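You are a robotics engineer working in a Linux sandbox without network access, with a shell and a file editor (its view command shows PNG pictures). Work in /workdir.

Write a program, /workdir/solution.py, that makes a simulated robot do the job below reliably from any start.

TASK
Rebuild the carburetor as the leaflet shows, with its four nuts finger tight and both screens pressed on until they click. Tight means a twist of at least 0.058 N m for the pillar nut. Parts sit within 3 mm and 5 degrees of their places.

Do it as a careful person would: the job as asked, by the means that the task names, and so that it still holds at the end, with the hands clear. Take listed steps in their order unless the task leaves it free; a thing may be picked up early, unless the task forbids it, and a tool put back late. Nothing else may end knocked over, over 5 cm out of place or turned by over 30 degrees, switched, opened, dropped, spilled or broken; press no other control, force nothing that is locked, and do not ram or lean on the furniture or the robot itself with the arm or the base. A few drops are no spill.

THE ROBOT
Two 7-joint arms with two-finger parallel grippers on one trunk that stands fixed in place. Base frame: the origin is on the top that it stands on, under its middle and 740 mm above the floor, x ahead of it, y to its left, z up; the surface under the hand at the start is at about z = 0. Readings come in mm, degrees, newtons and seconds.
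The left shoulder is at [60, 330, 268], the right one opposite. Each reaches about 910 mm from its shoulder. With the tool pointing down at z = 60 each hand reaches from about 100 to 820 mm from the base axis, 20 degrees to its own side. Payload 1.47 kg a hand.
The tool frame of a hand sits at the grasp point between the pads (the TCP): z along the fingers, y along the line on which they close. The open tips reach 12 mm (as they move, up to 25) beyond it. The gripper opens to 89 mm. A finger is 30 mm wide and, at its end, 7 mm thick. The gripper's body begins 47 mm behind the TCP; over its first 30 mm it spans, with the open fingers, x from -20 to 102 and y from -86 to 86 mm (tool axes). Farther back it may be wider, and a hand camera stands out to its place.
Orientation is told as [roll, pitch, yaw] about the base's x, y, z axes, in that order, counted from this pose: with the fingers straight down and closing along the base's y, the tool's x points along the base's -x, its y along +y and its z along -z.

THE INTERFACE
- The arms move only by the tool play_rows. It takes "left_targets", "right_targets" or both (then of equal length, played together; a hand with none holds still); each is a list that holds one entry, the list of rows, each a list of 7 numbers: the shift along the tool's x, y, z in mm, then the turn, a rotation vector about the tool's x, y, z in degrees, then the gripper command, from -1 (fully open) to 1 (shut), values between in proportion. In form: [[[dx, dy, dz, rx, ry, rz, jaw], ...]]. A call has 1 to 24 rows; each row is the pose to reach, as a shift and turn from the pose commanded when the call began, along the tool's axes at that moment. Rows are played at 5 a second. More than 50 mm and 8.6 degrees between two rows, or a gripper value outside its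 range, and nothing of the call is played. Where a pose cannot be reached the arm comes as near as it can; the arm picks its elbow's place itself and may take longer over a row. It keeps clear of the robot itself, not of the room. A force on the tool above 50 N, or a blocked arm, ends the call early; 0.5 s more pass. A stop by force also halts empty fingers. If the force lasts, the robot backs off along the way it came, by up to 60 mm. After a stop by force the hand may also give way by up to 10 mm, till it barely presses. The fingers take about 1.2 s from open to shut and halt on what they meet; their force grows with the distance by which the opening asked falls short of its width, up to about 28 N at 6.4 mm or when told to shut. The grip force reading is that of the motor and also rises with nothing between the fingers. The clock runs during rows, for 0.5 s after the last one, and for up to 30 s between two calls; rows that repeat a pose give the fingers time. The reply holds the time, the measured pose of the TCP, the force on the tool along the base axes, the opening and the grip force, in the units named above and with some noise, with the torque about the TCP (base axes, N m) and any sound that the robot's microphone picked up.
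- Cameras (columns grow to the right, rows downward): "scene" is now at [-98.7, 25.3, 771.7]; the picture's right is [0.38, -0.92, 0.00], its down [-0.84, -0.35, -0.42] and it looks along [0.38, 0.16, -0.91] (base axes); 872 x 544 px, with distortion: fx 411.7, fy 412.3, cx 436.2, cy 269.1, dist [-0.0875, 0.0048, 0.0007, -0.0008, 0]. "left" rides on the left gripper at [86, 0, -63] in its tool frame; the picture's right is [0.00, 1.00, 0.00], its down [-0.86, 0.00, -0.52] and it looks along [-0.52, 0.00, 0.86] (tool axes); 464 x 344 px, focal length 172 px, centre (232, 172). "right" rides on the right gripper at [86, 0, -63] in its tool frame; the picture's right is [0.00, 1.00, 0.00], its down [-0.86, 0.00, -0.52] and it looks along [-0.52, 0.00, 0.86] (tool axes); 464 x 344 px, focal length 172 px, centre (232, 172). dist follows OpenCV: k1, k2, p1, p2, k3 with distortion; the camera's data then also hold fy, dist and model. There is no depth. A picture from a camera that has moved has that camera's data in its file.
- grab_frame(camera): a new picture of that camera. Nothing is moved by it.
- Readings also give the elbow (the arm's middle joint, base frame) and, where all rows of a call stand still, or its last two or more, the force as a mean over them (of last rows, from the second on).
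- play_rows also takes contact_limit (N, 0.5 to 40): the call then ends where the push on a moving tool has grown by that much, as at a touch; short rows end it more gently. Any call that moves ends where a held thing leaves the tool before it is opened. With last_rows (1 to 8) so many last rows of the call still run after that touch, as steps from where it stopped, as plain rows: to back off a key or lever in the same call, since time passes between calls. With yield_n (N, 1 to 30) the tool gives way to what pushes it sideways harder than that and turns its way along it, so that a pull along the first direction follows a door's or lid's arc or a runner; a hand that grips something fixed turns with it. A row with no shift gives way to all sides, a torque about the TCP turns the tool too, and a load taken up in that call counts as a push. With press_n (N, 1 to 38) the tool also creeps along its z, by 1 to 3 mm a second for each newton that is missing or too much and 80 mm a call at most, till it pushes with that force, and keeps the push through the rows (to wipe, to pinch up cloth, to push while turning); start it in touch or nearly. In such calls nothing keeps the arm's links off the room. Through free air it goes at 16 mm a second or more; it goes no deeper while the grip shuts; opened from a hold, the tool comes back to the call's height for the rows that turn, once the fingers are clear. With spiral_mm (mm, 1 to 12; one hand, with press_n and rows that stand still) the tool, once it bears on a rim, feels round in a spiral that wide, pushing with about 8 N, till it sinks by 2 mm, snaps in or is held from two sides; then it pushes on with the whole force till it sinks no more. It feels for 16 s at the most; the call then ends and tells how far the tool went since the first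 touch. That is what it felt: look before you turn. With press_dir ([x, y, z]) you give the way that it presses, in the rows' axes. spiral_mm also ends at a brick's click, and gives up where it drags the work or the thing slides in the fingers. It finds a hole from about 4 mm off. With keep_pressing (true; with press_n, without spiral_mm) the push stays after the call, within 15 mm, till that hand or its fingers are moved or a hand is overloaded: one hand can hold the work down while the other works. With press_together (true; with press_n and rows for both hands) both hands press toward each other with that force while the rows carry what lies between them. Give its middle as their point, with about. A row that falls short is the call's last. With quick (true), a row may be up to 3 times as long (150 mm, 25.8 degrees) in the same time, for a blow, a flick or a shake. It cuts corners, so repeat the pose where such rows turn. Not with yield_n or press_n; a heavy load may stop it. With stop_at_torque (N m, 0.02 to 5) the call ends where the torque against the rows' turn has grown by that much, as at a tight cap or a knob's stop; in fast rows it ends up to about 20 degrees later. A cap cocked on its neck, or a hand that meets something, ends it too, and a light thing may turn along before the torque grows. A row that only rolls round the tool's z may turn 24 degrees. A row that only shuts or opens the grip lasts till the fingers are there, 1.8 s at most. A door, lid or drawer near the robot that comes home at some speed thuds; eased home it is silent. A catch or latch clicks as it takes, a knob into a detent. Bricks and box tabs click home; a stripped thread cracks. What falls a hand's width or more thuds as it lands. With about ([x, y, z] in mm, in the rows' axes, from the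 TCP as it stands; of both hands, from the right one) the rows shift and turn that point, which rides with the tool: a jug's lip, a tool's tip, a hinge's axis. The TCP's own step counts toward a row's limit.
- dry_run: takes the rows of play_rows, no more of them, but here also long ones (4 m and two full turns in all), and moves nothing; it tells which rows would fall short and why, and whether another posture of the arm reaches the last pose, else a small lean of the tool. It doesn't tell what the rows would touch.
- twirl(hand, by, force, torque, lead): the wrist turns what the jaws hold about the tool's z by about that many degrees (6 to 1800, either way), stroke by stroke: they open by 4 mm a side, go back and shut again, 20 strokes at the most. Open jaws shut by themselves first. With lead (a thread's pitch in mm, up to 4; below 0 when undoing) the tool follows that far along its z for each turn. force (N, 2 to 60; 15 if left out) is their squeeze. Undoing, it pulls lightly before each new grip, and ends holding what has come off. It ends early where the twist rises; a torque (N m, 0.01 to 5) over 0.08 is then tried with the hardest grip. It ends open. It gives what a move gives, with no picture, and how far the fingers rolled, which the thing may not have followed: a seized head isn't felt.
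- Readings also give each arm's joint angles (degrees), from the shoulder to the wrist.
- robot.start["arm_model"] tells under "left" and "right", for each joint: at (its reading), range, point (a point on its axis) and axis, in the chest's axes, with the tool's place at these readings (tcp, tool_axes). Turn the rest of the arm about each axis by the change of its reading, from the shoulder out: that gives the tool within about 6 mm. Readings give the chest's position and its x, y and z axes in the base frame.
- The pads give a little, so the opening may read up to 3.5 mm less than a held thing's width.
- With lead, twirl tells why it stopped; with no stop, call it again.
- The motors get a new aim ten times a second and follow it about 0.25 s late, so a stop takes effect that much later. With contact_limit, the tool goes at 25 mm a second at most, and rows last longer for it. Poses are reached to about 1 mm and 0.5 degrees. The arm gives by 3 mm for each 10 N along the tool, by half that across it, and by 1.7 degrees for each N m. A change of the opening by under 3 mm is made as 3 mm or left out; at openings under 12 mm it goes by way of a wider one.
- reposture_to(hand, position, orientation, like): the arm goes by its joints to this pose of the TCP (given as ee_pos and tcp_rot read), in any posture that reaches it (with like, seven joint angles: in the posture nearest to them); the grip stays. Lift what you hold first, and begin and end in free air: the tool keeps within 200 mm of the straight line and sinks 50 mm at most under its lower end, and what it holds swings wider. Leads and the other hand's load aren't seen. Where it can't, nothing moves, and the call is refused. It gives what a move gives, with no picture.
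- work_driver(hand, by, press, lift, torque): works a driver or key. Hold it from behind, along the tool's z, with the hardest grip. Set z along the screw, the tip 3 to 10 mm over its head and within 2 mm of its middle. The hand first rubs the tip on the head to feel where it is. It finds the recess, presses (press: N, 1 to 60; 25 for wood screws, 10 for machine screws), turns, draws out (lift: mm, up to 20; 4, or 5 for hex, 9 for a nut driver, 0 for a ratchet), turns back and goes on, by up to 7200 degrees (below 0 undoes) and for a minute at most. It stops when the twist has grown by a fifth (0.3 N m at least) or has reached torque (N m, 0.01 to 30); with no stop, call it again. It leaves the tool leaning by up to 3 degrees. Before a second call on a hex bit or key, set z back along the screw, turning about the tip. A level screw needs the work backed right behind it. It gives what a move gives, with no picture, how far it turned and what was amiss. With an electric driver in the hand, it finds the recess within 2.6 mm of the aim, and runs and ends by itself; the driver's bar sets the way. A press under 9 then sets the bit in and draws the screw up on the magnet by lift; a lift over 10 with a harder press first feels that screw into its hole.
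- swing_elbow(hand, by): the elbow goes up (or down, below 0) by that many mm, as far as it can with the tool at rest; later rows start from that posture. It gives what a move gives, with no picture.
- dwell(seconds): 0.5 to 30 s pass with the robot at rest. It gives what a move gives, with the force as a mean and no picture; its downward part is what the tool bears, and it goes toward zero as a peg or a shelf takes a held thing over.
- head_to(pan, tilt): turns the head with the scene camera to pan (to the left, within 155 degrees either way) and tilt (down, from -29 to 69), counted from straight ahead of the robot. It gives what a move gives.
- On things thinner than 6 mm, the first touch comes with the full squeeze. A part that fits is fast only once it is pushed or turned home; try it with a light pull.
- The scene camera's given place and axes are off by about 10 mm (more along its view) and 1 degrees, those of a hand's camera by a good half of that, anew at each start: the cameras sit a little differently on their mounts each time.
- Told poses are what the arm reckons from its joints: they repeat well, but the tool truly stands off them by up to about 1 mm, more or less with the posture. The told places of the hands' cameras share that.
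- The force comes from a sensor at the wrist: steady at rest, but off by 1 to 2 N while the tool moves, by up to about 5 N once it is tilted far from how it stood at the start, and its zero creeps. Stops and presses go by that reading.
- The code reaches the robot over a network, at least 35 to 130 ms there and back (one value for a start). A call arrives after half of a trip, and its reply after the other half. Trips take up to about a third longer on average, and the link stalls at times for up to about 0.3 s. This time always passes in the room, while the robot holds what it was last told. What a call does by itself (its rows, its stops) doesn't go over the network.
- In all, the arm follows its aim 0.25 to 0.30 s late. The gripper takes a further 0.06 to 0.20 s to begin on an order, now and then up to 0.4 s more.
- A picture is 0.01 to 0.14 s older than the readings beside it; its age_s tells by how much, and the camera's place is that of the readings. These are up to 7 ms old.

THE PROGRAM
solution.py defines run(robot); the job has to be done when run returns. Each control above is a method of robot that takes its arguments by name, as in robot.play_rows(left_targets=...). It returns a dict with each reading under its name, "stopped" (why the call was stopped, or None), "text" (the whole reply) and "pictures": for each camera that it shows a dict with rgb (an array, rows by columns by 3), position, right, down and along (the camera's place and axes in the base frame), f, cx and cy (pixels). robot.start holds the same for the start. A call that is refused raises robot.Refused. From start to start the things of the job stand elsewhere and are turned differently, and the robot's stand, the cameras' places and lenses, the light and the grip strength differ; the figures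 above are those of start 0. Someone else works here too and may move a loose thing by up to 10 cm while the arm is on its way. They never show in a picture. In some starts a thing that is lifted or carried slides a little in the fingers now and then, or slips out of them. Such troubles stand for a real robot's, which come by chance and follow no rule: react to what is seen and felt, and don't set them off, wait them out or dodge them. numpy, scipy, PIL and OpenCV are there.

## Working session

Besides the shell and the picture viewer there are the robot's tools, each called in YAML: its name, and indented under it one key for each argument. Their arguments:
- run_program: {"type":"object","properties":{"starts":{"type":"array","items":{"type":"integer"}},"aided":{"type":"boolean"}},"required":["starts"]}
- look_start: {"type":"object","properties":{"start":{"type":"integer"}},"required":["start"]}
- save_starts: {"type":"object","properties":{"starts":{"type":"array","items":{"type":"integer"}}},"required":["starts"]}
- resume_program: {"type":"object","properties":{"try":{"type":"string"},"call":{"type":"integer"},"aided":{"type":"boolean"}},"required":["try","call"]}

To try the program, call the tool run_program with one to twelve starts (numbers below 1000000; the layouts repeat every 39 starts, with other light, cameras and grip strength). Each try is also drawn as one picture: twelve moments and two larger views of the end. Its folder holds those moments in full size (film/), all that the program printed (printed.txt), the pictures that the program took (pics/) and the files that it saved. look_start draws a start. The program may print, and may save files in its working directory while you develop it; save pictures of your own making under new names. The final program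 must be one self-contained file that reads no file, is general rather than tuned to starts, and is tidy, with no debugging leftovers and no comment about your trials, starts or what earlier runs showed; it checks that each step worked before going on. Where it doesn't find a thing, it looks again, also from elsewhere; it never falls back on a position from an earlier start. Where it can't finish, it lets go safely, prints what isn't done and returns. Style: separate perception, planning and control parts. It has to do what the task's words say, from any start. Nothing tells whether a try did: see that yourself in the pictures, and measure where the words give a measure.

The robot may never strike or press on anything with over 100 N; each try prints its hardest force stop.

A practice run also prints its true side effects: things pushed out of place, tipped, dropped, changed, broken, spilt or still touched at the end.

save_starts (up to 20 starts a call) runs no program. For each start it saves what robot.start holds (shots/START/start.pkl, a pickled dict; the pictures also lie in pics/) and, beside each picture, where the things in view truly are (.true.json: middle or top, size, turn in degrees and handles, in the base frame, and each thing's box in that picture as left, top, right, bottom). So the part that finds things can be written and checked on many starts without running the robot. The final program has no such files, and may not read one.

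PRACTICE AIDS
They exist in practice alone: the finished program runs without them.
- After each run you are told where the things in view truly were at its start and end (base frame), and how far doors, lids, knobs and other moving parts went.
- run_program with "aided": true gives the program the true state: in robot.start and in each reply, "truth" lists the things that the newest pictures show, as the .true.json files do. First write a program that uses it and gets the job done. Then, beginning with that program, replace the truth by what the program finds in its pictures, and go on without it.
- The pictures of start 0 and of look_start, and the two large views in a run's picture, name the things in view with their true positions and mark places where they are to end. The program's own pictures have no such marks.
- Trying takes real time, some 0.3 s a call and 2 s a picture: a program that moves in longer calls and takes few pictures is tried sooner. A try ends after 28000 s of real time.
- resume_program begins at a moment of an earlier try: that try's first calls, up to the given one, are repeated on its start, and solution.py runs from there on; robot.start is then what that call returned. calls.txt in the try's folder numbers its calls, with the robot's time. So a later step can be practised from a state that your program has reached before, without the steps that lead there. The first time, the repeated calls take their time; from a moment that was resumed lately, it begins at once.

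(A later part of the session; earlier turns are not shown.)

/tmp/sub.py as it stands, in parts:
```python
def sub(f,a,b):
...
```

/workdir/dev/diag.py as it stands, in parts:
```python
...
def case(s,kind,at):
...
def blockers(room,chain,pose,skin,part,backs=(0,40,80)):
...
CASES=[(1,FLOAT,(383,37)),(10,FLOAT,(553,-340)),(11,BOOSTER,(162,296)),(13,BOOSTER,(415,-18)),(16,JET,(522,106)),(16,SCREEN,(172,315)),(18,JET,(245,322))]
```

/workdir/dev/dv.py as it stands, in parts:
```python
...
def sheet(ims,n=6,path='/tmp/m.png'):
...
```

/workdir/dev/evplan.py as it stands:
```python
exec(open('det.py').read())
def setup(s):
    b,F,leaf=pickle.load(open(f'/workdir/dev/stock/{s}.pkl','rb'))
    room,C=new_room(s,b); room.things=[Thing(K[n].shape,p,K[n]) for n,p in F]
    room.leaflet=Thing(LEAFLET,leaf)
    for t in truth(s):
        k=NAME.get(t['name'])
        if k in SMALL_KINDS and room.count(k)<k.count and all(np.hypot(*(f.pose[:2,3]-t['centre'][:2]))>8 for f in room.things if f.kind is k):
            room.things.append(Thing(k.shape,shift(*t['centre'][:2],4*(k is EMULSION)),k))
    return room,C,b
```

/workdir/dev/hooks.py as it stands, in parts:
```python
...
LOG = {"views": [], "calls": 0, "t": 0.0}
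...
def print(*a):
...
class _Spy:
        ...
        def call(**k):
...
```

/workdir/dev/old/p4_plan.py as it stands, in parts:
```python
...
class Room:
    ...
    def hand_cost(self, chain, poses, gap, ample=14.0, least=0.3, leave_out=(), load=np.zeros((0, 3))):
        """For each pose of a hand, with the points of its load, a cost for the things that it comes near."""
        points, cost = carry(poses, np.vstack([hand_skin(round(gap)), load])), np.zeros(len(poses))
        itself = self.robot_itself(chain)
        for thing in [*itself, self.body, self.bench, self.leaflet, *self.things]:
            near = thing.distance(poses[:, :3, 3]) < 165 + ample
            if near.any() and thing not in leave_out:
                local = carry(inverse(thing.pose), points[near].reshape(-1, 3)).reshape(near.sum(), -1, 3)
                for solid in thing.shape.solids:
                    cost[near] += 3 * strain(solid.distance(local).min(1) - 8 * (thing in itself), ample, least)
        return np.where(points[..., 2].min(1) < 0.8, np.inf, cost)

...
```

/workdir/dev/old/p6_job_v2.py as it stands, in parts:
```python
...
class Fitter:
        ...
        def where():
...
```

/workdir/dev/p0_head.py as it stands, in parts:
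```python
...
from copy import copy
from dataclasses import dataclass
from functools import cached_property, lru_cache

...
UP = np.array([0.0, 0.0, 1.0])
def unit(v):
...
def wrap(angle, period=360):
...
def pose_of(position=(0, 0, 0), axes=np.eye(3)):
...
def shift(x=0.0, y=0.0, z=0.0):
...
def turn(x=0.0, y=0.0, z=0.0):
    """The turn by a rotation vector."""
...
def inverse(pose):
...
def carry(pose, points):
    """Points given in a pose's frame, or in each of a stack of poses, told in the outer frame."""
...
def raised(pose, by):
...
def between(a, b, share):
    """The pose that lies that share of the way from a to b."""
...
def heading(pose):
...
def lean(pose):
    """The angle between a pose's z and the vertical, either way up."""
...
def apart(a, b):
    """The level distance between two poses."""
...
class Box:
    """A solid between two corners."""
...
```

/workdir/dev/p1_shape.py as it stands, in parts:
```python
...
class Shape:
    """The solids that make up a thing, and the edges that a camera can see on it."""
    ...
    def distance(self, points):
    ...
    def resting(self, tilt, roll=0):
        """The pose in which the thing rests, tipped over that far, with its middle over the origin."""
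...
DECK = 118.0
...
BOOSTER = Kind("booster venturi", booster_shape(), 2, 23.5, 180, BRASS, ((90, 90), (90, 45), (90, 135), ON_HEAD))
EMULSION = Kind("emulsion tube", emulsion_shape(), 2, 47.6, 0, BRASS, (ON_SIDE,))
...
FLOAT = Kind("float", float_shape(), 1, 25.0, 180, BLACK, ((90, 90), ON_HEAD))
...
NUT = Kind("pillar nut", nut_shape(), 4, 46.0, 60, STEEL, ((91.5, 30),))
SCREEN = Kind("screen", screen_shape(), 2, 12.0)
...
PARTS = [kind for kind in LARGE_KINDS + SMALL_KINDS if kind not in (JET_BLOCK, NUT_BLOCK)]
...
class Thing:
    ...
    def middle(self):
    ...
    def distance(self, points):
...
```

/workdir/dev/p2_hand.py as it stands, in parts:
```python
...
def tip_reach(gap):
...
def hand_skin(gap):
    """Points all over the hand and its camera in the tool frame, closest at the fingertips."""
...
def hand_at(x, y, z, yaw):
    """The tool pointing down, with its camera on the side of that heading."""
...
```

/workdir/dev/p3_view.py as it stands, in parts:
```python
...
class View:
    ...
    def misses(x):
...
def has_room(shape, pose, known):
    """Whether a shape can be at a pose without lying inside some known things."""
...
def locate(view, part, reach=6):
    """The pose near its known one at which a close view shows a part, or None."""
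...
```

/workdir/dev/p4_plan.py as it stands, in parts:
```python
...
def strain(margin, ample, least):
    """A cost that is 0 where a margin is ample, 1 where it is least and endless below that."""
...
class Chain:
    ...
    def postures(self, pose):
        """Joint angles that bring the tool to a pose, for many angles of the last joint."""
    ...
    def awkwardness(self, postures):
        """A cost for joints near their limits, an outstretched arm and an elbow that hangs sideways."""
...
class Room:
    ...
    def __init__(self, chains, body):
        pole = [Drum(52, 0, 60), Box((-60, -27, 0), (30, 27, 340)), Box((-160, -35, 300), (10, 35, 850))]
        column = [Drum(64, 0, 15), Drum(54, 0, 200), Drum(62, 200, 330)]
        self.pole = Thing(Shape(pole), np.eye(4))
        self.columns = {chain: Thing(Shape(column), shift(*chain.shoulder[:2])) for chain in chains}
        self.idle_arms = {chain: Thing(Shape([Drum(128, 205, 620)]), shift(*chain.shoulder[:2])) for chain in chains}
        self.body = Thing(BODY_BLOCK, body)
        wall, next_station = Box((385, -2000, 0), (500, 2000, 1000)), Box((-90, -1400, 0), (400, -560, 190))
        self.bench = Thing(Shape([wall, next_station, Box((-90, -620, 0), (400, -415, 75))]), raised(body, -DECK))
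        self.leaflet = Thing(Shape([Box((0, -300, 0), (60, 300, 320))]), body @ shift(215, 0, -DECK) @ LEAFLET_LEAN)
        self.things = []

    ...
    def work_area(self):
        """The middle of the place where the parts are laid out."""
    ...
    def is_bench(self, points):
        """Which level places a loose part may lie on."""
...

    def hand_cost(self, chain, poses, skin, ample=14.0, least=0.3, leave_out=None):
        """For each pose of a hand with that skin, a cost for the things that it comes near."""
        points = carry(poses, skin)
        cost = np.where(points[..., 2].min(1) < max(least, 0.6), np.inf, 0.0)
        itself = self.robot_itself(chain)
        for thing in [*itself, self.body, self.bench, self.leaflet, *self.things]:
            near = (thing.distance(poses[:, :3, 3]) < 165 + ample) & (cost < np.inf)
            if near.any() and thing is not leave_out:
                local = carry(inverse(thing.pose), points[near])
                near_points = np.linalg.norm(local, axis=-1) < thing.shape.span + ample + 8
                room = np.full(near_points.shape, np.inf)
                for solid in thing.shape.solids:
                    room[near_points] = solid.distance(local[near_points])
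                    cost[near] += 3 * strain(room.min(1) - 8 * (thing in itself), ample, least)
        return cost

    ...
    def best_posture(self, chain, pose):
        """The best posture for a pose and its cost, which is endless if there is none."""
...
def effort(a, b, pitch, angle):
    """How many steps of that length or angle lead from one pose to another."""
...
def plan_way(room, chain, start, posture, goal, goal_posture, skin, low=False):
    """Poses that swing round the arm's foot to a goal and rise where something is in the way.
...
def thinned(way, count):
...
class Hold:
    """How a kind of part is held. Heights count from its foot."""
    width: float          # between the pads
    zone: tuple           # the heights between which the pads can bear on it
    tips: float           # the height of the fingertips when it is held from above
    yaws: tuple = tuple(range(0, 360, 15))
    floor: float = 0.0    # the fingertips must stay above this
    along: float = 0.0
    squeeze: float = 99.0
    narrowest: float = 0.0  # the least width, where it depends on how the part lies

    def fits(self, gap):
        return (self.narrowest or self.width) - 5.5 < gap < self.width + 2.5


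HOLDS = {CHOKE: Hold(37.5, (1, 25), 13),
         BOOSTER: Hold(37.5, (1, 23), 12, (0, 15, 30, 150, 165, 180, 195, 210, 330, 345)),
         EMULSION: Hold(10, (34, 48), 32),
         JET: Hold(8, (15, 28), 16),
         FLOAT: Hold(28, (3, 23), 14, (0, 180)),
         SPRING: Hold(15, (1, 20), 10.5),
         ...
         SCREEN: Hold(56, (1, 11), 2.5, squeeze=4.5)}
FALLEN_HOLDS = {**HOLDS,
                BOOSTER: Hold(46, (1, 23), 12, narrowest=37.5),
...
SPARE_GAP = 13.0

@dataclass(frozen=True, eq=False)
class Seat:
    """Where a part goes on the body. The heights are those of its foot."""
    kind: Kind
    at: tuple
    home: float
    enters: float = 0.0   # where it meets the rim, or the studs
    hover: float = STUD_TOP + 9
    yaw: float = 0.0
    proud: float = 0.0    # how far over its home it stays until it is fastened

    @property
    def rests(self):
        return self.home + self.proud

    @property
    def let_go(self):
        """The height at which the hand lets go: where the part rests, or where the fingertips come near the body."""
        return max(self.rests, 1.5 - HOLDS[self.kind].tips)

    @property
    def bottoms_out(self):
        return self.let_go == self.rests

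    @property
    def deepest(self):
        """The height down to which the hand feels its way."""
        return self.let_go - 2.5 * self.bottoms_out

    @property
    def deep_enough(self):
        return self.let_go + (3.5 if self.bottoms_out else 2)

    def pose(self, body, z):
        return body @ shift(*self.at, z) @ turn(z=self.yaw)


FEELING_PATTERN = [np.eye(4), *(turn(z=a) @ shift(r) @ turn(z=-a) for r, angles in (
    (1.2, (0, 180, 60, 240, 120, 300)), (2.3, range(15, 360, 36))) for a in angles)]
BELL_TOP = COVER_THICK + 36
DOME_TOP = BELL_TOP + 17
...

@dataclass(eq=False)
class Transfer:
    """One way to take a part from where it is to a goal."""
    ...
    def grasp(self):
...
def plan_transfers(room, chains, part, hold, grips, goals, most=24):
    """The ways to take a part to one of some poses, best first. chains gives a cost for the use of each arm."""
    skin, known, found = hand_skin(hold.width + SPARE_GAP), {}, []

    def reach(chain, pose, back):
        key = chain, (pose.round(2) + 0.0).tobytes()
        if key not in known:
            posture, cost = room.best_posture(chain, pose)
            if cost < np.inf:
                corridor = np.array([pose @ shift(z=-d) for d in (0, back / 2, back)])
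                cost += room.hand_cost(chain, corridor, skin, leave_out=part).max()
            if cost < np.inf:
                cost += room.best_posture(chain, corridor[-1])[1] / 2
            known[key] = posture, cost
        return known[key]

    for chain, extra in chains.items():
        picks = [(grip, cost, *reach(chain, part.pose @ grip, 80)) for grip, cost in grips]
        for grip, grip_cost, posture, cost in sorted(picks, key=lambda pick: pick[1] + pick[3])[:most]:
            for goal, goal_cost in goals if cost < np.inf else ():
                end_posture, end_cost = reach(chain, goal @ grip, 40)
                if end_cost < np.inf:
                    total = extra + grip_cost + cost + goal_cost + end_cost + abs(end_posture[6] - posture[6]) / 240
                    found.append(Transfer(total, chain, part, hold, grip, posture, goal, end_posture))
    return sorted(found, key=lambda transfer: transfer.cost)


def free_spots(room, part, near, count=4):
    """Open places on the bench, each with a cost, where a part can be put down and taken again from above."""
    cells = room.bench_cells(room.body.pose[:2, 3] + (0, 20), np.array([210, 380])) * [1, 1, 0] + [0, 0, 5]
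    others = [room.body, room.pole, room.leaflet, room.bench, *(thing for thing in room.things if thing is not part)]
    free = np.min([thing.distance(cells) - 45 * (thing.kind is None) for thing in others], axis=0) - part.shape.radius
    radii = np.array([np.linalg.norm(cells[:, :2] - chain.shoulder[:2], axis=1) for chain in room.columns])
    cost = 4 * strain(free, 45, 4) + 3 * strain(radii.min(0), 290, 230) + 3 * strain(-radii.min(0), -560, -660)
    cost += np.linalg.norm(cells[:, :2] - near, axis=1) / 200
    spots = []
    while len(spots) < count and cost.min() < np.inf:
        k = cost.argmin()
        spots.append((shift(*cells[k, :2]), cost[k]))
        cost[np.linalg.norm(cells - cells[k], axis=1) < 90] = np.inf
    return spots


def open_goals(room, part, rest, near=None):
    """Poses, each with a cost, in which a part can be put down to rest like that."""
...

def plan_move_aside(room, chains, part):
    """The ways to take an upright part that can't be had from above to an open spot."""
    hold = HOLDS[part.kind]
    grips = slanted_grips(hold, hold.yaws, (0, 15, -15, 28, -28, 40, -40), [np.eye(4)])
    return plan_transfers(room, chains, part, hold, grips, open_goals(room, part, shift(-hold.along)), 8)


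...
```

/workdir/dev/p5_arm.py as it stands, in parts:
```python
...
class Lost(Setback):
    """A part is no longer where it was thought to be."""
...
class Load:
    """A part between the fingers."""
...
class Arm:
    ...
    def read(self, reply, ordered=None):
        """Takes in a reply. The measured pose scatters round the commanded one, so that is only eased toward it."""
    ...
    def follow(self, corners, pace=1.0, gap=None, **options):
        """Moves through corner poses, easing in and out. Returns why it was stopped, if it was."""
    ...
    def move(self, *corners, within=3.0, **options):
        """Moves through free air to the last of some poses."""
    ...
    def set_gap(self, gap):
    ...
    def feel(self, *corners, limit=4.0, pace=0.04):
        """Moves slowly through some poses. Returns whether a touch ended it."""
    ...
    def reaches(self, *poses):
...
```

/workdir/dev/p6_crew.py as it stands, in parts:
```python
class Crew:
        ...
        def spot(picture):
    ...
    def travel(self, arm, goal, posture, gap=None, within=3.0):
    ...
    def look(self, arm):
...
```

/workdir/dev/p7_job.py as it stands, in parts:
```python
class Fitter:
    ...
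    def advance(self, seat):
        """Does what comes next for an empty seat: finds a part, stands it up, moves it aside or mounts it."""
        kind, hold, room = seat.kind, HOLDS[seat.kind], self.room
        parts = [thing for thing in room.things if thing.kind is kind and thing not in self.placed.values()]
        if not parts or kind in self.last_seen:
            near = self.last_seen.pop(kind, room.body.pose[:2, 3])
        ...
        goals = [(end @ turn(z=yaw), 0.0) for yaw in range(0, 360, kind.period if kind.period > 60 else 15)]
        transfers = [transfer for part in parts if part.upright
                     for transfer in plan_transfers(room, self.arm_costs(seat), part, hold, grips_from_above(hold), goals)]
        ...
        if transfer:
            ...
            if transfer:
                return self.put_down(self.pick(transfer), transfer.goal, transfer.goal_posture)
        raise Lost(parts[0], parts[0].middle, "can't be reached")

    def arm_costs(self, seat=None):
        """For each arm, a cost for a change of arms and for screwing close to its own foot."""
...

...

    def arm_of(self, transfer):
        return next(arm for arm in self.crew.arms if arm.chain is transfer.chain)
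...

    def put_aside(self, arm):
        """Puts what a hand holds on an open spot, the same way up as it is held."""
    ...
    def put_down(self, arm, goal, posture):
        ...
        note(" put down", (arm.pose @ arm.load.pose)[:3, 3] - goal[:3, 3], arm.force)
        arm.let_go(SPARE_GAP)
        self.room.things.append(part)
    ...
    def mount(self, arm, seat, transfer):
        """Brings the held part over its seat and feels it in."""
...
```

```bash
cd /workdir/dev; cp p4_plan.py /tmp/p4_before.py; cp p7_job.py /tmp/p7_before.py; cat > /tmp/a.py <<'EOF'
exec(open('sub.py').read())
f='p4_plan.py'
sub('p0_head.py','from dataclasses import dataclass\n','from dataclasses import dataclass, replace\n')
sub(f,'''        wall, next_station = Box((385, -2000, 0), (500, 2000, 1000)), Box((-90, -1400, 0), (400, -560, 190))
        self.bench = Thing(Shape([wall, next_station, Box((-90, -620, 0), (400, -415, 75))]), raised(body, -DECK))
''','''        wall = Box((385, -2000, 0), (500, 2000, 1000))
        next_station = [Box((-90, -1400, 0), (400, -545, 190)), Box((-95, -545, 0), (160, -475, 75)),
                        Box((-95, -475, 0), (160, -422, 40)), Box((160, -545, 0), (215, -442, 190))]
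        self.bench = Thing(Shape([wall, *next_station]), raised(body, -DECK))
''')
sub(f,'''    def hand_cost(self, chain, poses, skin, ample=14.0, least=0.3, leave_out=None):''','''    def hand_cost(self, chain, poses, skin, ample=14.0, least=0.3, leave_out=()):''')
sub(f,'''thing is not leave_out:''','''thing not in leave_out:''')
sub(f,'''    narrowest: float = 0.0  # the least width, where it depends on how the part lies

''','''    narrowest: float = 0.0  # the least width, where it depends on how the part lies
    spare: float = 13.0   # how much wider the fingers open to get round it

    @property
    def open_gap(self):
        return self.width + self.spare

''')
between(f,'FALLEN_HOLDS = {','@dataclass(frozen=True, eq=False)\nclass Seat','''OTHER_HOLDS = {BOOSTER: Hold(46, (1, 23), 12, (45, 60, 75, 90, 105, 120, 135, 225, 240, 255, 270, 285, 300, 315), narrowest=37.5),
               FLOAT: Hold(66, (3, 22), 14, (90, 270)),
               NUT: Hold(13.8, (20, 46), 35, tuple(range(30, 360, 60)), narrowest=12)}


''')
between(f,'@dataclass(eq=False)\nclass Transfer','def free_spots','''@dataclass(frozen=True, eq=False)
class Pick:
    """One way to take hold of a part."""
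    cost: float
    chain: Chain
    part: Thing
    hold: Hold
    grip: np.ndarray      # the tool's pose in the part's frame
    posture: np.ndarray
    lead: np.ndarray      # the straight step by which the hand comes and goes

    def pose(self, share=0.0):
        """The tool's pose at the part, or that share of the lead away from it."""
        return shift(*share * self.lead) @ self.part.pose @ self.grip


@dataclass(frozen=True, eq=False)
class Transfer:
    """One way to take a part from where it is to a goal."""
    cost: float
    pick: Pick
    goal: np.ndarray      # the part's pose at the end
    posture: np.ndarray

    @property
    def end(self):
        return self.goal @ self.pick.grip


def grips_from_above(hold):
    """For each turn of the hand, a stack of poses of the tool in a part's frame, and their costs."""
    return [(hand_at(hold.along, 0, hold.tips + tip_reach(hold.width), yaw)[None], np.zeros(1)) for yaw in hold.yaws]


def slanted_grips(hold, yaws, slants, rests):
    """Grips that lean round the closing axis and keep the fingertips off the bench in each resting pose."""
    line = np.arange(hold.zone[0], hold.zone[1] + 0.1, 0.5)
    across, up = (grid.ravel() for grid in np.meshgrid(np.arange(-20, 20.1, 1), np.arange(-8, hold.zone[1] + 14, 1)))
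    patch, grips = np.round(across / 5) + 100 * np.round(up / 5), []
    for yaw in yaws:
        for slant in slants:
            axes = hand_at(hold.along, 0, 0, yaw) @ turn(y=slant)
            tips = carry(shift(hold.along) @ turn(z=yaw), np.c_[across, 0 * up, up])
            corners = tips + np.array([-15.5, 15.5])[:, None, None] * axes[:3, 0]
            clear = (corners[..., 2].min(0) > hold.floor + 1.5) | (hold.floor == 0)
            for rest in rests:
                clear &= (carry(rest, corners)[..., 2].min(0) > 1.4) & ((rest @ axes)[2, 2] < -0.3)
            on_pad = (np.c_[0 * line + hold.along, 0 * line, line] - tips[:, None]) @ axes[:3, :3]
            bears = (np.abs(on_pad[..., 0]) < 14) & (on_pad[..., 2] < -1) & (on_pad[..., 2] > -24)
            length = bears.sum(1) / 2
            margin = np.minimum(15 - np.abs(on_pad[..., 0]), -on_pad[..., 2]).max(1)
            cost = 2 * strain(length, min(10, np.ptp(line)), 1.5) + 2 * strain(margin, 7, 1.2) + abs(slant) / 40
            cost = np.where(clear, cost + 0.5 - up / 100 + np.abs(across) / 100, np.inf)
            order = np.argsort(cost)[:np.isfinite(cost).sum()]
            best = order[np.unique(patch[order], return_index=True)[1]]
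            if len(best):
                poses = np.array([pose_of(tip, axes[:3, :3]) for tip in tips[best]])
                grips.append((poses @ shift(z=-tip_reach(hold.width)), cost[best]))
    return grips


def plan_lead(room, chain, part, hold, grasp):
    """The cost of the best straight step that frees the hand and the part for rising, and that step."""
    skin, load = hand_skin(hold.open_gap), carry(inverse(grasp) @ part.pose, part.shape.core)
    racks = [thing for thing in room.things if thing is not part and not has_room(part.shape, part.pose, [thing])]
    tips = carry(grasp, [(x, 0, tip_reach(hold.width)) for x in (-15.5, 15.5)])
    leads = []
    for slope in (0, 0.5, 1) if lean(grasp) > 10 and not racks else (0,):
        way = unit((1 - slope) * UP - slope * grasp[:3, 2])
        lead = way * ((carry(grasp, load) @ way).max() - (tips @ way).min() + 16)
        steps = [*np.outer((0, 0.33, 0.67), lead), *(lead + np.outer((0, 30, 60, 100), UP))]
        poses = np.array([shift(*step) @ grasp for step in steps])
        cost = room.hand_cost(chain, poses, skin, leave_out=[part]).max() + room.best_posture(chain, poses[4])[1] / 2
        leads.append((cost + room.hand_cost(chain, poses[1:], load, 6, -1, [part, *racks]).max() + slope / 4, lead))
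    return min(leads, key=lambda lead: lead[0])


def plan_picks(room, chain, part, hold, grips, most):
    """The best ways in which an arm can take hold of a part, one at most for each turn of the hand."""
    skin, options, picks = hand_skin(hold.open_gap), [], []
    for poses, costs in grips:
        posture, strained = room.best_posture(chain, part.pose @ poses[costs.argmin()])
        if strained < np.inf:
            total = costs + strained + room.hand_cost(chain, part.pose @ poses, skin[::5], leave_out=[part])
            options += [(total[k], costs[k], poses[k]) for k in np.argsort(total)[:2] if total[k] < np.inf]
    for _, cost, grip in sorted(options, key=lambda option: option[0])[:6 * most]:
        if len(picks) < most and all(effort(grip, pick.grip, np.inf, 1) > 1 for pick in picks):
            posture, strained = room.best_posture(chain, part.pose @ grip)
            tight, lead = plan_lead(room, chain, part, hold, part.pose @ grip)
            if strained + tight < np.inf:
                picks.append(Pick(cost + strained + tight, chain, part, hold, grip, posture, lead))
    return picks


def plan_transfers(room, chains, part, hold, grips, goals, most=24):
    """The ways to take a part to one of some poses. chains gives a cost for the use of each arm."""
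    skin, known, found = hand_skin(hold.open_gap), {}, []

    def reach(chain, pose):
        key = chain, (pose.round(2) + 0.0).tobytes()
        if key not in known:
            posture, cost = room.best_posture(chain, pose)
            corridor = np.array([pose, raised(pose, 20), raised(pose, 40)])
            if cost < np.inf:
                cost += room.hand_cost(chain, corridor, skin, leave_out=[part]).max()
            if cost < np.inf:
                cost += room.best_posture(chain, corridor[-1])[1] / 2
            known[key] = posture, cost
        return known[key]

    for chain, extra in chains.items():
        for pick in plan_picks(room, chain, part, hold, grips, most):
            for goal, goal_cost in goals:
                posture, cost = reach(chain, goal @ pick.grip)
                if cost < np.inf:
                    cost += extra + pick.cost + goal_cost + abs(posture[6] - pick.posture[6]) / 240
                    found.append(Transfer(cost, pick, goal, posture))
    return found


''')
s=open(f).read()
s=s[:s.index('def plan_move_aside')]+'''def plan_move_aside(room, chains, part, spare):
    """The ways to take an upright part that can't be had from above to an open spot."""
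    holds = [replace(holds[part.kind], spare=spare) for holds in (HOLDS, OTHER_HOLDS) if part.kind in holds]
    goals, slants = open_goals(room, part, shift(-holds[0].along)), range(-70, 71, 14)
    return [transfer for hold in holds for transfer in plan_transfers(
        room, chains, part, hold, slanted_grips(hold, hold.yaws, slants, [np.eye(4)]), goals, 6)]


def plan_righting(room, chains, part, spare):
    """The ways to stand up a part that lies on its side, or to lay down one that stands on its head."""
    hold, on_side = replace({**HOLDS, **OTHER_HOLDS}[part.kind], spare=spare), lean(part.pose) > 45
    rest = np.eye(4) if on_side else part.shape.resting(*part.kind.falls[0])
    lying = part.pose if on_side else rest
    across = lying[:3, :3].T @ np.cross(UP, lying[:3, 2])
    yaws = np.degrees(np.arctan2(across[1], across[0])) + np.array([90, -90])
    slants = np.outer((1, -1), np.array([28, 36, 45, 54, 62]) + 90 * (not on_side)).ravel()
    grips = slanted_grips(hold, yaws, slants, [part.pose, rest])
    return plan_transfers(room, chains, part, hold, grips, open_goals(room, part, rest), 8)
'''
open(f,'w').write(s)
EOF
python3 - < /tmp/a.py; cat sub.py; cat dv.py | head -20; cat > /tmp/b.py <<'EOF'
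exec(open('diag.py').read())
print(len(hand_skin(40)))
for s,kind,at in CASES:
    room,C,b,part=case(s,kind,at); chains={c:0.0 for c in C.values()}
    for spare in (13,7):
        t=time.time(); T=sorted(plan_move_aside(room,chains,part,spare),key=lambda t:t.cost)
        print(s,kind.name,spare,len(T),f'{time.time()-t:.0f}s',*([f'cost {T[0].cost:.1f} pick {T[0].pick.cost:.1f} lean {lean(T[0].pick.pose()):.0f} w {T[0].pick.hold.width} lead {T[0].pick.lead.round()} arm {T[0].pick.chain.shoulder[1]:.0f}'] if T else []),flush=True)
EOF
./build.sh dev; python3 - < /tmp/b.py
```

```text
def sub(f,a,b):
    s=open(f).read(); assert s.count(a)==1,(f,a,s.count(a)); open(f,'w').write(s.replace(a,b))
def between(f,a,b,new):
    s=open(f).read(); i=s.index(a); j=s.index(b,i) if b else len(s); open(f,'w').write(s[:i]+new+s[j:])
import sys,pickle,glob,json,os
os.environ.setdefault('OMP_NUM_THREADS','1')
for f in sorted(glob.glob('/workdir/dev/p[0-9]*.py')): exec(compile(open(f).read(),f,'exec'))
np.set_printoptions(precision=2,suppress=True,linewidth=170)
def told(c): return pose_of(c['position'],np.array([c['right'],c['down'],c['along']]).T)
M0={'right':[-3.75,-7.6,9.5,.48,.08,-.26],'left':[1.76,-3.57,.67,-.17,-.7,-.07]}
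def oldview(l):
    tag,h,(p,R),c=l[:4]; Rt=told(c)[:3,:3]@CAMERA_MOUNT[:3,:3].T; tool=pose_of(p,Rt); m=M0[h]
    v=View(c,tool@shift(*m[:3])@CAMERA_MOUNT@turn(*m[3:]),tool,88.8); v.rgb=c['rgb']; return v
def rgb_of(v): return np.clip(np.exp(v.tone)-TONE_FLOOR,0,255).astype(np.uint8) if not hasattr(v,'rgb') else v.rgb
def crop(v,P,w,items=(),size=300,gamma=.75,label=None):
    u=v.project(np.array(P,float)); d=carry(inverse(v.camera),P)[2]; s=size/2/(w*v.focal[0]/max(d,10))
    M=np.array([[-s,0,size/2+s*u[0]],[0,-s,size/2+s*u[1]]])
    im=cv2.warpAffine(np.ascontiguousarray(rgb_of(v)),M,(size,size),flags=cv2.INTER_CUBIC); im=(255*(im/255.)**gamma).astype(np.uint8)
    for k,(sh,pose) in enumerate(items):
        for q in v.outline(sh,pose)[1]: cv2.circle(im,tuple(((M[:,:2]@q+M[:,2])*8).astype(int)),7,[(0,255,0),(255,0,255),(0,255,255)][k%3],-1,cv2.LINE_AA,3)
    if label: cv2.putText(im,label,(2,13),0,.45,(255,255,0))
    return im
def sheet(ims,n=6,path='/tmp/m.png'):
    ims=list(ims)
2251 ../solution.py
1432
1 float 13 132 3s cost 2.5 pick 1.3 lean 14 w 66 lead [ 0.  0. 41.] arm -330
1 float 7 132 3s cost 2.5 pick 1.3 lean 14 w 66 lead [ 0.  0. 41.] arm -330
10 float 13 373 4s cost 2.0 pick 0.6 lean 0 w 28 lead [ 0.  0. 36.] arm -330
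10 float 7 373 4s cost 2.0 pick 0.6 lean 0 w 28 lead [ 0.  0. 36.] arm -330
11 booster venturi 13 196 6s cost 2.6 pick 1.4 lean 42 w 46 lead [ 0.  0. 29.] arm 330
11 booster venturi 7 196 7s cost 2.5 pick 1.4 lean 42 w 46 lead [ 0.  0. 29.] arm 330
13 booster venturi 13 150 10s cost 2.3 pick 1.4 lean 28 w 46 lead [15. -4. 29.] arm -330
13 booster venturi 7 152 10s cost 2.3 pick 1.4 lean 28 w 46 lead [15. -4. 29.] arm -330
16 idle jet 13 380 8s cost 4.5 pick 4.0 lean 14 w 8 lead [ 0.  0. 23.] arm -330
16 idle jet 7 382 8s cost 4.4 pick 3.8 lean 14 w 8 lead [ 0.  0. 23.] arm 330
16 screen 13 0 2s
16 screen 7 0 2s
18 idle jet 13 18 4s cost 15.1 pick 11.7 lean 70 w 8 lead [-16. -16.   8.] arm 330
18 idle jet 7 18 4s cost 13.2 pick 9.9 lean 70 w 8 lead [-10. -10.  21.] arm 330
```

```bash
cd /workdir/dev; cat > /tmp/b.py <<'EOF'
exec(open('diag.py').read())
def plot(room,part,size=500,w=200):
    c=part.pose[:2,3]; g=np.linspace(-w,w,size); X,Y=np.meshgrid(g,g); ims=np.full((size,size,3),255,np.uint8)
    for z,col in ((250,(235,235,200)),(110,(200,220,255)),(60,(150,180,220)),(5,(90,90,90))):
        P=np.stack([c[0]-Y,c[1]-X,0*X+z],-1)
        for t in [room.pole,*room.columns.values(),room.body,room.bench,room.leaflet,*room.things]:
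            ims[t.distance(P)<0]=(255,0,0) if t is part else col
    return ims
ims=[]
for s,kind,at in CASES[-2:]:
    room,C,b,part=case(s,kind,at); ims.append(plot(room,part))
    print(s,carry(inverse(b),part.pose[:3,3]),heading(b),b[:2,3])
    hold=replace(HOLDS[kind],spare=7); skin=hand_skin(hold.open_gap)
    for side,c in C.items():
        for yaw in range(0,360,15):
            g=part.pose@hand_at(0,0,hold.tips+tip_reach(hold.width),yaw)
            if kind is SCREEN: print(side,round(wrap(heading(part.pose)+yaw)),np.round(room.best_posture(c,g)[1],1),blockers(room,c,g,skin,part))
sheet(ims,2)
EOF
python3 - < /tmp/b.py
```

```text
16 [-132.62   -9.93 -118.69] 0.014323658749081064 [305.11 325.39]
left 0 inf [('robot', -13), ('body', -10), ('cover', -2)]
left 15 inf [('robot', -16), ('body', -12), ('cover', -2)]
left 30 inf [('robot', -18), ('body', -6), ('cover', -2), ('pillar nut', -4)]
left 45 inf [('robot', -24), ('body', -3), ('cover', -2), ('pillar nut', 0)]
left 60 inf [('robot', -25)]
left 75 inf [('robot', -30), ('cover', -1)]
left 90 inf [('robot', -30), ('cover', 0)]
left 105 inf [('robot', -25), ('cover', -1)]
left 120 inf [('robot', -24)]
left 135 inf [('robot', -19)]
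left 150 inf [('robot', -38)]
left 165 inf [('robot', -54)]
left -180 inf [('robot', -54)]
left -165 inf [('robot', -39)]
left -150 inf [('robot', -18)]
left -135 inf [('robot', -24)]
left -120 inf [('robot', -25)]
left -105 inf [('robot', -30), ('cover', -1)]
left -90 inf [('robot', -30), ('cover', 0)]
left -75 inf [('robot', -25), ('cover', -1)]
left -60 inf [('robot', -24)]
left -45 inf [('robot', -19), ('body', -3), ('cover', -2)]
left -30 inf [('robot', -16), ('body', -6), ('cover', -2), ('pillar nut', -1)]
left -15 inf [('robot', -13), ('body', -12), ('cover', -2), ('pillar nut', -5)]
right 0 inf [('robot', -13), ('robot', -57), ('body', -10), ('cover', -2)]
right 15 inf [('robot', -16), ('robot', -57), ('body', -12), ('cover', -2)]
right 30 inf [('robot', -18), ('robot', -57), ('body', -6), ('cover', -2), ('pillar nut', -4)]
right 45 inf [('robot', -24), ('robot', -57), ('body', -3), ('cover', -2), ('pillar nut', 0)]
right 60 inf [('robot', -25), ('robot', -57)]
right 75 inf [('robot', -30), ('robot', -57), ('cover', -1)]
right 90 inf [('robot', -30), ('robot', -57), ('cover', 0)]
right 105 inf [('robot', -25), ('robot', -57), ('cover', -1)]
right 120 inf [('robot', -24), ('robot', -57)]
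right 135 inf [('robot', -19), ('robot', -57)]
right 150 inf [('robot', -38), ('robot', -57)]
right 165 inf [('robot', -54), ('robot', -57)]
right -180 inf [('robot', -54), ('robot', -57)]
right -165 inf [('robot', -39), ('robot', -57)]
right -150 inf [('robot', -18), ('robot', -57)]
right -135 inf [('robot', -24), ('robot', -57)]
right -120 inf [('robot', -25), ('robot', -57)]
right -105 inf [('robot', -30), ('robot', -57), ('cover', -1)]
right -90 inf [('robot', -30), ('robot', -57), ('cover', 0)]
right -75 inf [('robot', -25), ('robot', -57), ('cover', -1)]
right -60 inf [('robot', -24), ('robot', -57)]
right -45 inf [('robot', -19), ('robot', -57), ('body', -3), ('cover', -2)]
right -30 inf [('robot', -16), ('robot', -57), ('body', -6), ('cover', -2), ('pillar nut', -1)]
right -15 inf [('robot', -13), ('robot', -57), ('body', -12), ('cover', -2), ('pillar nut', -5)]
18 [ -59.7    -3.06 -118.  ] 0.0898886539745839 [304.7  325.15]
```

View /tmp/m.png

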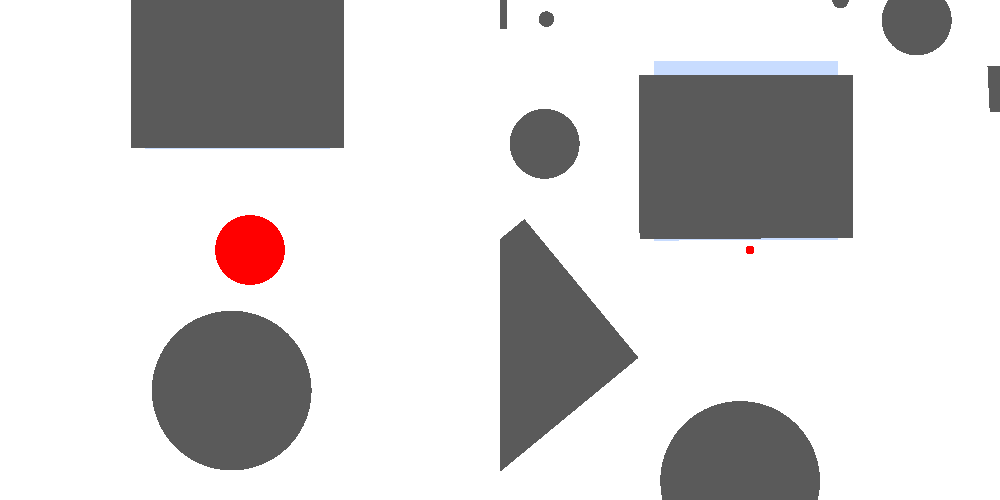

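```bash
cd /workdir/dev; cat > /tmp/b.py <<'EOF'
exec(open('diag.py').read())
print([(s,setup(s)[2][:2,3].round().tolist()) for s in RUNS])
s,kind,at=CASES[-2]
room,C,b,part=case(s,kind,at)
hold=replace(HOLDS[kind],spare=7); skin=hand_skin(hold.open_gap)
for side,c in C.items():
    for yaw in (60,75,90,105,120,240,255,270,285,300):
        for slant in range(-70,71,14):
            G=slanted_grips(hold,[yaw-heading(part.pose)],[slant],[np.eye(4)])
            if not G: continue
            g=part.pose@G[0][0][G[0][1].argmin()]
            pc=room.best_posture(c,g)[1]; B=blockers(room,c,g,skin,part,(0,))
            if not B or (pc<np.inf and min(d for _,d in B)>-12):
                P=c.postures(g)
                print(side,yaw,slant,np.round(pc,1),len(P),np.round(c.awkwardness(P).min(),1) if len(P) else None,B)
EOF
python3 - < /tmp/b.py
```

```text
[(0, [255.0, 75.0]), (1, [254.0, 25.0]), (2, [305.0, 25.0]), (3, [305.0, 25.0]), (4, [305.0, 25.0]), (5, [305.0, 75.0]), (6, [255.0, 275.0]), (7, [255.0, -25.0]), (8, [305.0, 125.0]), (9, [255.0, -25.0]), (10, [305.0, 25.0]), (11, [305.0, 425.0]), (12, [305.0, 225.0]), (13, [305.0, 26.0]), (14, [305.0, 224.0]), (15, [304.0, 425.0]), (16, [305.0, 325.0]), (17, [305.0, 325.0]), (18, [305.0, 325.0]), (19, [306.0, 75.0])]
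left 60 -42 2.1 93 0.3 [('floor', -9), ('robot', -1), ('body', -11), ('cover', -2), ('trumpet', -2), ('pillar nut', -3)]
left 75 -42 1.7 93 1.2 [('floor', -9), ('robot', -8)]
left 75 70 3.6 90 1.4 [('floor', -3), ('robot', -9)]
left 90 42 2.4 88 2.4 [('robot', -8)]
left 90 56 1.1 92 1.1 [('robot', -2)]
left 90 70 3.3 91 1.3 [('floor', -3), ('robot', -3)]
left 105 42 1.5 93 1.2 [('robot', -1)]
left 105 56 1.1 94 1.1 [('body', 0)]
left 105 70 3.3 91 1.3 [('floor', -3), ('body', -2)]
left 120 28 6.4 91 6.0 [('robot', -4), ('body', -3), ('cover', -2)]
left 120 42 2.0 94 0.9 [('body', -3)]
left 120 56 1.8 92 1.2 [('body', -10), ('cover', -2), ('trumpet', -1)]
left 240 42 3.0 93 1.2 [('robot', -1), ('body', -11), ('cover', -2), ('trumpet', -2), ('pillar nut', -3)]
left 240 56 3.0 93 1.1 [('body', -11), ('cover', -2), ('pillar nut', -2)]
left 255 42 2.9 93 2.3 [('robot', -8)]
left 255 56 1.4 95 1.1 [('robot', -2), ('body', 0)]
left 255 70 3.3 92 1.3 [('floor', -3), ('robot', -3), ('body', -2)]
left 270 -42 1.2 88 1.2 [('floor', -9), ('robot', -8)]
left 270 70 3.3 91 1.4 [('floor', -3), ('robot', -9)]
left 285 -42 0.4 93 0.3 [('floor', -9), ('robot', -1)]
left 300 -42 1.0 94 0.0 [('floor', -9), ('body', -3)]
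left 300 -28 4.0 91 3.6 [('robot', -4), ('body', -3), ('cover', -2)]
right 90 42 1.8 175 0.0 [('robot', -8)]
right 90 56 1.1 158 0.0 [('robot', -2)]
right 105 42 1.8 138 1.2 [('robot', -1)]
right 105 56 0.8 171 0.0 [('body', 0)]
right 120 28 2.9 75 0.0 [('robot', -4), ('body', -3), ('cover', -2)]
right 120 42 1.7 90 0.7 [('body', -3)]
right 120 56 2.1 114 1.5 [('body', -10), ('cover', -2), ('trumpet', -1)]
right 270 -42 1.9 175 0.1 [('floor', -9), ('robot', -8)]
right 285 -42 2.0 139 1.4 [('floor', -9), ('robot', -1)]
right 300 -42 1.7 90 0.7 [('floor', -9), ('body', -3)]
right 300 -28 2.9 75 0.0 [('robot', -4), ('body', -3), ('cover', -2)]
```

```bash
cd /workdir/dev; cat > /tmp/b.py <<'EOF'
exec(open('diag.py').read())
col=[];pp=[];bd=[];po=[];lf=[]
for s in RUNS:
    room,C,b=setup(s)
    T=[t for t in room.things if not (t.kind in (NUT,EMULSION) and t.pose[2,3]>1)]
    for t in T:
        P=carry(t.pose,t.shape.bounds.skin(3) if t.kind.period else t.shape.edges[:,:3])*[1,1,0]+[0,0,3]
        for c in room.columns.values(): col.append((round(np.hypot(*(P[:,:2]-c.pose[:2,3]).T).min()),round(apart(t.pose,c.pose)),s,t.kind.name))
        po.append((round(room.pole.distance(P).min()),s,t.kind.name,t.pose[:2,3].round().tolist()))
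        bd.append((round(Box((-52,-85.5,-200),(92,85.5,0)).distance(carry(inverse(b),P)).min()),s,t.kind.name))
        lf.append((round(room.leaflet.distance(P).min()),s,t.kind.name))
        for u in T:
            if id(u)<id(t): pp.append((round(u.distance(P).min()),s,t.kind.name,u.kind.name))
for L in (col,po,bd,lf,pp): print(sorted(L)[:24]); print()
EOF
python3 - < /tmp/b.py
```

```text
[(67, 182, 19, 'cover'), (72, 169, 6, 'cover'), (79, 129, 12, 'trumpet'), (79, 134, 2, 'trumpet'), (81, 133, 10, 'trumpet'), (83, 108, 11, 'booster venturi'), (85, 95, 0, 'pillar nut'), (86, 114, 16, 'screen'), (90, 118, 0, 'booster venturi'), (92, 207, 14, 'cover'), (94, 194, 3, 'cover'), (97, 118, 15, 'booster venturi'), (106, 115, 5, 'pillar nut'), (107, 125, 2, 'choke tube'), (107, 134, 9, 'trumpet'), (112, 130, 18, 'choke tube'), (113, 122, 1, 'pillar nut'), (114, 197, 2, 'cover'), (115, 122, 4, 'pillar nut'), (116, 151, 11, 'float'), (117, 144, 0, 'float'), (120, 124, 9, 'idle jet'), (120, 138, 17, 'choke tube'), (121, 128, 4, 'pillar nut')]

[(18, 0, 'choke tube', [87.0, 15.0]), (35, 14, 'float', [114.0, -42.0]), (36, 4, 'booster venturi', [112.0, 36.0]), (38, 16, 'choke tube', [54.0, 94.0]), (43, 19, 'screen', [122.0, -17.0]), (51, 13, 'screen', [128.0, -28.0]), (65, 9, 'choke tube', [116.0, -70.0]), (69, 7, 'choke tube', [137.0, 23.0]), (71, 6, 'choke tube', [126.0, -65.0]), (74, 16, 'pump plunger', [104.0, 85.0]), (78, 13, 'choke tube', [131.0, 69.0]), (84, 3, 'booster venturi', [162.0, -3.0]), (84, 6, 'float', [71.0, 155.0]), (87, 7, 'booster venturi', [150.0, -58.0]), (97, 2, 'float', [164.0, -18.0]), (99, 1, 'screen', [34.0, -175.0]), (99, 19, 'screen', [159.0, 83.0]), (100, 3, 'booster venturi', [137.0, 102.0]), (104, 1, 'choke tube', [164.0, 59.0]), (107, 0, 'pump plunger',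 [131.0, -103.0]), (107, 12, 'screen', [176.0, 64.0]), (108, 14, 'choke tube', [172.0, 45.0]), (109, 0, 'booster venturi', [137.0, 116.0]), (116, 8, 'pump plunger', [153.0, 87.0])]

[(-1, 13, 'booster venturi'), (1, 7, 'cover'), (1, 10, 'idle jet'), (1, 14, 'idle jet'), (4, 14, 'cover'), (4, 18, 'idle jet'), (6, 1, 'choke tube'), (8, 8, 'booster venturi'), (9, 13, 'idle jet'), (11, 16, 'booster venturi'), (11, 16, 'pillar nut'), (12, 7, 'choke tube'), (12, 8, 'choke tube'), (13, 12, 'pillar nut'), (13, 17, 'screen'), (14, 11, 'screen'), (14, 13, 'pillar nut'), (14, 18, 'booster venturi'), (14, 19, 'pump plunger'), (16, 2, 'cover'), (17, 1, 'trumpet'), (17, 12, 'choke tube'), (17, 15, 'float'), (18, 15, 'idle jet')]

[(15, 5, 'nut block'), (16, 15, 'pillar nut'), (17, 17, 'pump plunger'), (18, 9, 'jet block'), (19, 6, 'idle jet'), (19, 11, 'idle jet'), (22, 4, 'screen'), (22, 5, 'booster venturi'), (23, 17, 'idle jet'), (24, 7, 'idle jet'), (24, 19, 'idle jet'), (25, 18, 'nut block'), (26, 1, 'jet block'), (26, 6, 'nut block'), (28, 11, 'nut block'), (28, 16, 'nut block'), (29, 18, 'pillar nut'), (30, 17, 'jet block'), (31, 4, 'nut block'), (31, 12, 'nut block'), (31, 17, 'nut block'), (32, 7, 'nut block'), (32, 8, 'nut block'), (32, 9, 'nut block')]

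[(4, 16, 'jet block', 'idle jet'), (15, 13, 'nut block', 'cover'), (17, 9, 'trumpet', 'cover'), (18, 12, 'nut block', 'trumpet'), (19, 14, 'trumpet', 'cover'), (20, 6, 'cover', 'pillar nut'), (20, 6, 'nut block', 'pillar nut'), (20, 14, 'jet block', 'choke tube'), (21, 1, 'cover', 'nut block'), (21, 1, 'pillar nut', 'nut block'), (21, 3, 'pump spring', 'jet block'), (21, 5, 'pillar nut', 'trumpet'), (22, 0, 'trumpet', 'cover'), (22, 2, 'pillar nut', 'pillar nut'), (22, 16, 'trumpet', 'pillar nut'), (23, 3, 'pillar nut', 'nut block'), (23, 6, 'trumpet', 'cover'), (24, 1, 'cover', 'trumpet'), (24, 10, 'pillar nut', 'pump spring'), (24, 13, 'pillar nut', 'choke tube'), (24, 16, 'choke tube', 'pump plunger'), (24, 17, 'trumpet', 'nut block'), (24, 18, 'nut block', 'pillar nut'), (25, 1, 'booster venturi', 'pump plunger')]
```

```bash
cd /workdir/dev; cat > /tmp/a.py <<'EOF'
exec(open('sub.py').read())
f='p4_plan.py'
between(f,'def plan_move_aside',None,'''def sidelong_grips(part, spare, step):
    """For an upright part: its holds, each with grips from all round, and the pose in which it is put down."""
    options = []
    for hold in (replace(holds[part.kind], spare=spare) for holds in (HOLDS, OTHER_HOLDS) if part.kind in holds):
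        yaws = [yaw + more for yaw in hold.yaws for more in range(0, 15, step) if not more or (yaw + 15) % 360 in hold.yaws]
        options.append((hold, slanted_grips(hold, yaws, np.arange(-70, 71, 14 if step > 7 else 7), [np.eye(4)])))
    return options, shift(-hold.along)


def righting_grips(part, spare, step):
    """The same for standing up a part that lies on its side, or for laying down one that stands on its head."""
    hold, on_side = replace({**HOLDS, **OTHER_HOLDS}[part.kind], spare=spare), lean(part.pose) > 45
    rest = np.eye(4) if on_side else part.shape.resting(*part.kind.falls[0])
    lying = part.pose if on_side else rest
    across = lying[:3, :3].T @ np.cross(UP, lying[:3, 2])
    yaws = np.degrees(np.arctan2(across[1], across[0])) + np.array([90, -90])
    slants = np.outer((1, -1), np.arange(27, 72, 0.6 * step) + 90 * (not on_side)).ravel()
    return [(hold, slanted_grips(hold, yaws, slants, [part.pose, rest]))], rest


def plan_detours(room, chains, part):
    """The ways to take a part to an open spot. Where room is short, narrower grips are tried at finer angles."""
    found = []
    for spare, step in ((13, 15), (7, 5)):
        if all(transfer.pick.cost > 6 for transfer in found):
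            options, rest = (sidelong_grips if part.upright else righting_grips)(part, spare, step)
            goals = open_goals(room, part, rest)
            found += [transfer for hold, grips in options for transfer in plan_transfers(room, chains, part, hold, grips, goals, 6)]
    return found
''')
f='p7_job.py'
between(f,'        transfers = [transfer for part in parts if part.upright','    def arm_costs','''        direct = [transfer for part in parts if part.upright
                  for transfer in plan_transfers(room, self.arm_costs(seat), part, hold, grips_from_above(hold), goals)]
        transfer = self.first_workable([transfer for transfer in direct if transfer.pick.cost < 7])
        for part in parts:
            if not transfer:
                detours = plan_detours(room, self.arm_costs(), part)
                transfer = self.first_workable([t for t in direct if t.pick.part is part] + detours, by_pick=True)
        if not transfer:
            self.crew.misses.append((kind, parts[0].middle[:2]))
            raise Lost(parts[0], parts[0].middle, "can't be reached")
        arm = self.pick(transfer)
        if transfer in direct:
            self.mount(arm, seat, transfer)
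        else:
            self.put_down(arm, transfer.goal, transfer.posture)

''')
between(f,'    def arm_of(self','    def put_aside','''    def arm_of(self, pick):
        return next(arm for arm in self.crew.arms if arm.chain is pick.chain)

    def first_workable(self, transfers):
        """The best of some transfers that a dry run bears out, or None. Those like failed ones come last."""
        def likeness(transfer, others):
            return sum(transfer.pick.chain is chain and effort(bad, pose, 8, 12) < 1
                       for chain, bad in others for pose in (transfer.pick.pose(), transfer.end))

        refused = []
        for transfer in sorted(transfers, key=lambda transfer: transfer.cost + 3 * likeness(transfer, self.failures)):
            if len(refused) >= 10:
                break
            if likeness(transfer, refused):
                continue
            pick, end = transfer.pick, transfer.end
            arm, skin = self.arm_of(pick), hand_skin(pick.hold.open_gap)
            self.crew.call(arm)
            there = thinned(plan_way(self.room, arm.chain, arm.pose, arm.posture, pick.pose(1), pick.posture, skin), 10)
            onward = thinned(plan_way(self.room, arm.chain, pick.pose(1), pick.posture, raised(end, 45), transfer.posture,
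                                      skin, low=True), 11)
            if arm.reaches(*there, pick.pose(), pick.pose(1), *onward, end):
                note("PLAN", pick.part.kind.name, pick.part.pose[:2, 3].round(), arm.side, transfer.cost, pick.cost, "lean", round(lean(pick.pose())), round(lean(end)), "lead", pick.lead.round(), "gap", pick.hold.open_gap, "to", transfer.goal[:3, 3].round())
                self.attempt = [(arm.chain, pick.pose())]
                return transfer
            refused.append((arm.chain, end if arm.reaches(*there, pick.pose()) else pick.pose()))
        return None

    def pick(self, transfer):
        """Takes a part, and returns the arm that holds it."""
        pick = transfer.pick
        arm, part, hold = self.arm_of(pick), pick.part, pick.hold

        def missed(what):
            self.crew.misses.append((part.kind, part.middle[:2]))
            self.failures += self.attempt
            return Lost(part, part.middle, what)

        self.crew.travel(arm, pick.pose(1), pick.posture, hold.open_gap)
        pose = locate(self.crew.look(arm), part)
        if pose is None:
            raise missed("isn't where it was")
        part.pose = pose
        arm.move(pick.pose(1 - 9 / np.linalg.norm(pick.lead)), pace=0.3)
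        if arm.feel(pick.pose(), pace=0.08) and effort(arm.pose, pick.pose(), 3, 90) > 1:
            arm.follow([pick.pose(1)], pace=0.3)
            raise missed("is blocked, or has been moved")
        held = inverse(arm.pose) @ part.pose
        held[1, 3] = 0
        arm.set_gap(hold.width - hold.squeeze)
        note(" gripped", arm.gap, LOG["reply"][arm.side + "_gripper_force"], arm.force, arm.pose[:3, 3] - pick.pose()[:3, 3])
        if not hold.fits(arm.gap):
            arm.set_gap(hold.open_gap)
            arm.follow([pick.pose(1)], pace=0.3)
            raise missed("didn't come between the fingers")
        self.room.things.remove(part)
        arm.load = Load(part, held, arm.gap)
        arm.move(shift(*pick.lead) @ arm.commanded, pace=0.3)
        self.attempt = [(arm.chain, transfer.end)]
        return arm

''')
sub(f,'''detours = plan_detours(room, self.arm_costs(), part)
                transfer = self.first_workable([t for t in direct if t.pick.part is part] + detours, by_pick=True)''',
'''later = 2 + min((transfer.cost - transfer.pick.cost for transfer in direct), default=0)
                detours = plan_detours(room, {chain: cost + later for chain, cost in self.arm_costs().items()}, part)
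                transfer = self.first_workable(direct + detours)''')
sub(f,'arm.let_go(SPARE_GAP)','arm.let_go(13)')
sub(f,'transfer.goal_posture)\n        view','transfer.posture)\n        view')
sub(f,'hold.width + SPARE_GAP)\n            if self.touch_top','hold.open_gap)\n            if self.touch_top')
EOF
python3 - < /tmp/a.py; grep -n "SPARE_GAP\|goal_posture\|FALLEN" p*.py hooks.py; cat > cover.py <<'EOF'
exec(open('diag.py').read())
def note(*a): pass
rng=np.random.default_rng(int(sys.argv[1])); BB=Box((-52,-85.5,-200),(92,85.5,0))
def feasible(room,C,part):
    hold=HOLDS[part.kind]; best=np.inf
    for c in C.values():
        P=plan_picks(room,c,part,hold,grips_from_above(hold),2)
        best=min([best]+[p.cost for p in P])
    if best<7: return 'direct',best,0
    for spare,step in ((13,15),(7,5)):
        opts,rest=sidelong_grips(part,spare,step)
        P=[p for c in C.values() for h,g in opts for p in plan_picks(room,c,part,h,g,2)]
        if P:
            p=min(P,key=lambda p:p.cost); return f'aside{spare}',p.cost,lean(p.pose())
    return ('direct',best,0) if best<np.inf else ('STUCK',0,0)
cnt=Counter(); t0=time.time()
while time.time()-t0<float(sys.argv[2]):
    s=rng.choice(list(RUNS)); kind=rng.choice([k for k in PARTS for _ in range(k.count) if k is not EMULSION])
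    room,C,b,part=case(s,kind,(300,0)); 
    if part.pose[2,3]>1: continue
    for _ in range(20):
        at=room.work_area()+rng.uniform(-1,1,2)*(260,380); part.pose=shift(*at)@turn(z=rng.uniform(0,360))
        P=carry(part.pose,part.shape.bounds.skin(5) if kind.period else part.shape.edges[:,:3])*[1,1,0]+[0,0,3]
        d=[min(np.hypot(*(P[:,:2]-c.pose[:2,3]).T).min() for c in room.columns.values())-66,room.pole.distance(P).min()-18,BB.distance(carry(inverse(b),P)).min()-1,room.leaflet.distance(P).min()-15]
        if min(d)<0 or not room.is_bench(P).all() or at[0]<30 or min(t.distance(P).min() for t in room.things if t is not part)<15: continue
        if min(d)>100: cnt['open']+=1; continue
        r=feasible(room,C,part); cnt[r[0]]+=1
        if r[0] in('STUCK','aside7') or r[1]>10: print(s,kind.name,at.round(),round(heading(part.pose)),'rel',carry(inverse(b),[*at,0])[:2].round(),'d',np.round(d),r[0],round(r[1],1),round(r[2]),flush=True)
print(cnt)
EOF
./build.sh dev; (python3 cover.py 1 500 > /tmp/c1.txt &  python3 cover.py 2 500 > /tmp/c2.txt; wait); cat /tmp/c1.txt /tmp/c2.txt
```

```text
p4_plan.py:196:def plan_way(room, chain, start, posture, goal, goal_posture, skin, low=False):
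p4_plan.py:202:    swing = sweep - chain.signs[6] * ((0 if goal_posture is None else goal_posture[6]) - posture[6])
2266 ../solution.py
7 float [90. -1.] -82 rel [-165.   24.] d [230.   6.  94. 369.] STUCK 0 0
Counter({'direct': 220, 'aside13': 170, 'open': 170, 'STUCK': 1})
10 idle jet [403.  81.] 141 rel [97. 56.] d [353. 337.   0. 130.] aside7 6.5 35
Counter({'open': 212, 'direct': 187, 'aside13': 152, 'aside7': 1})
```

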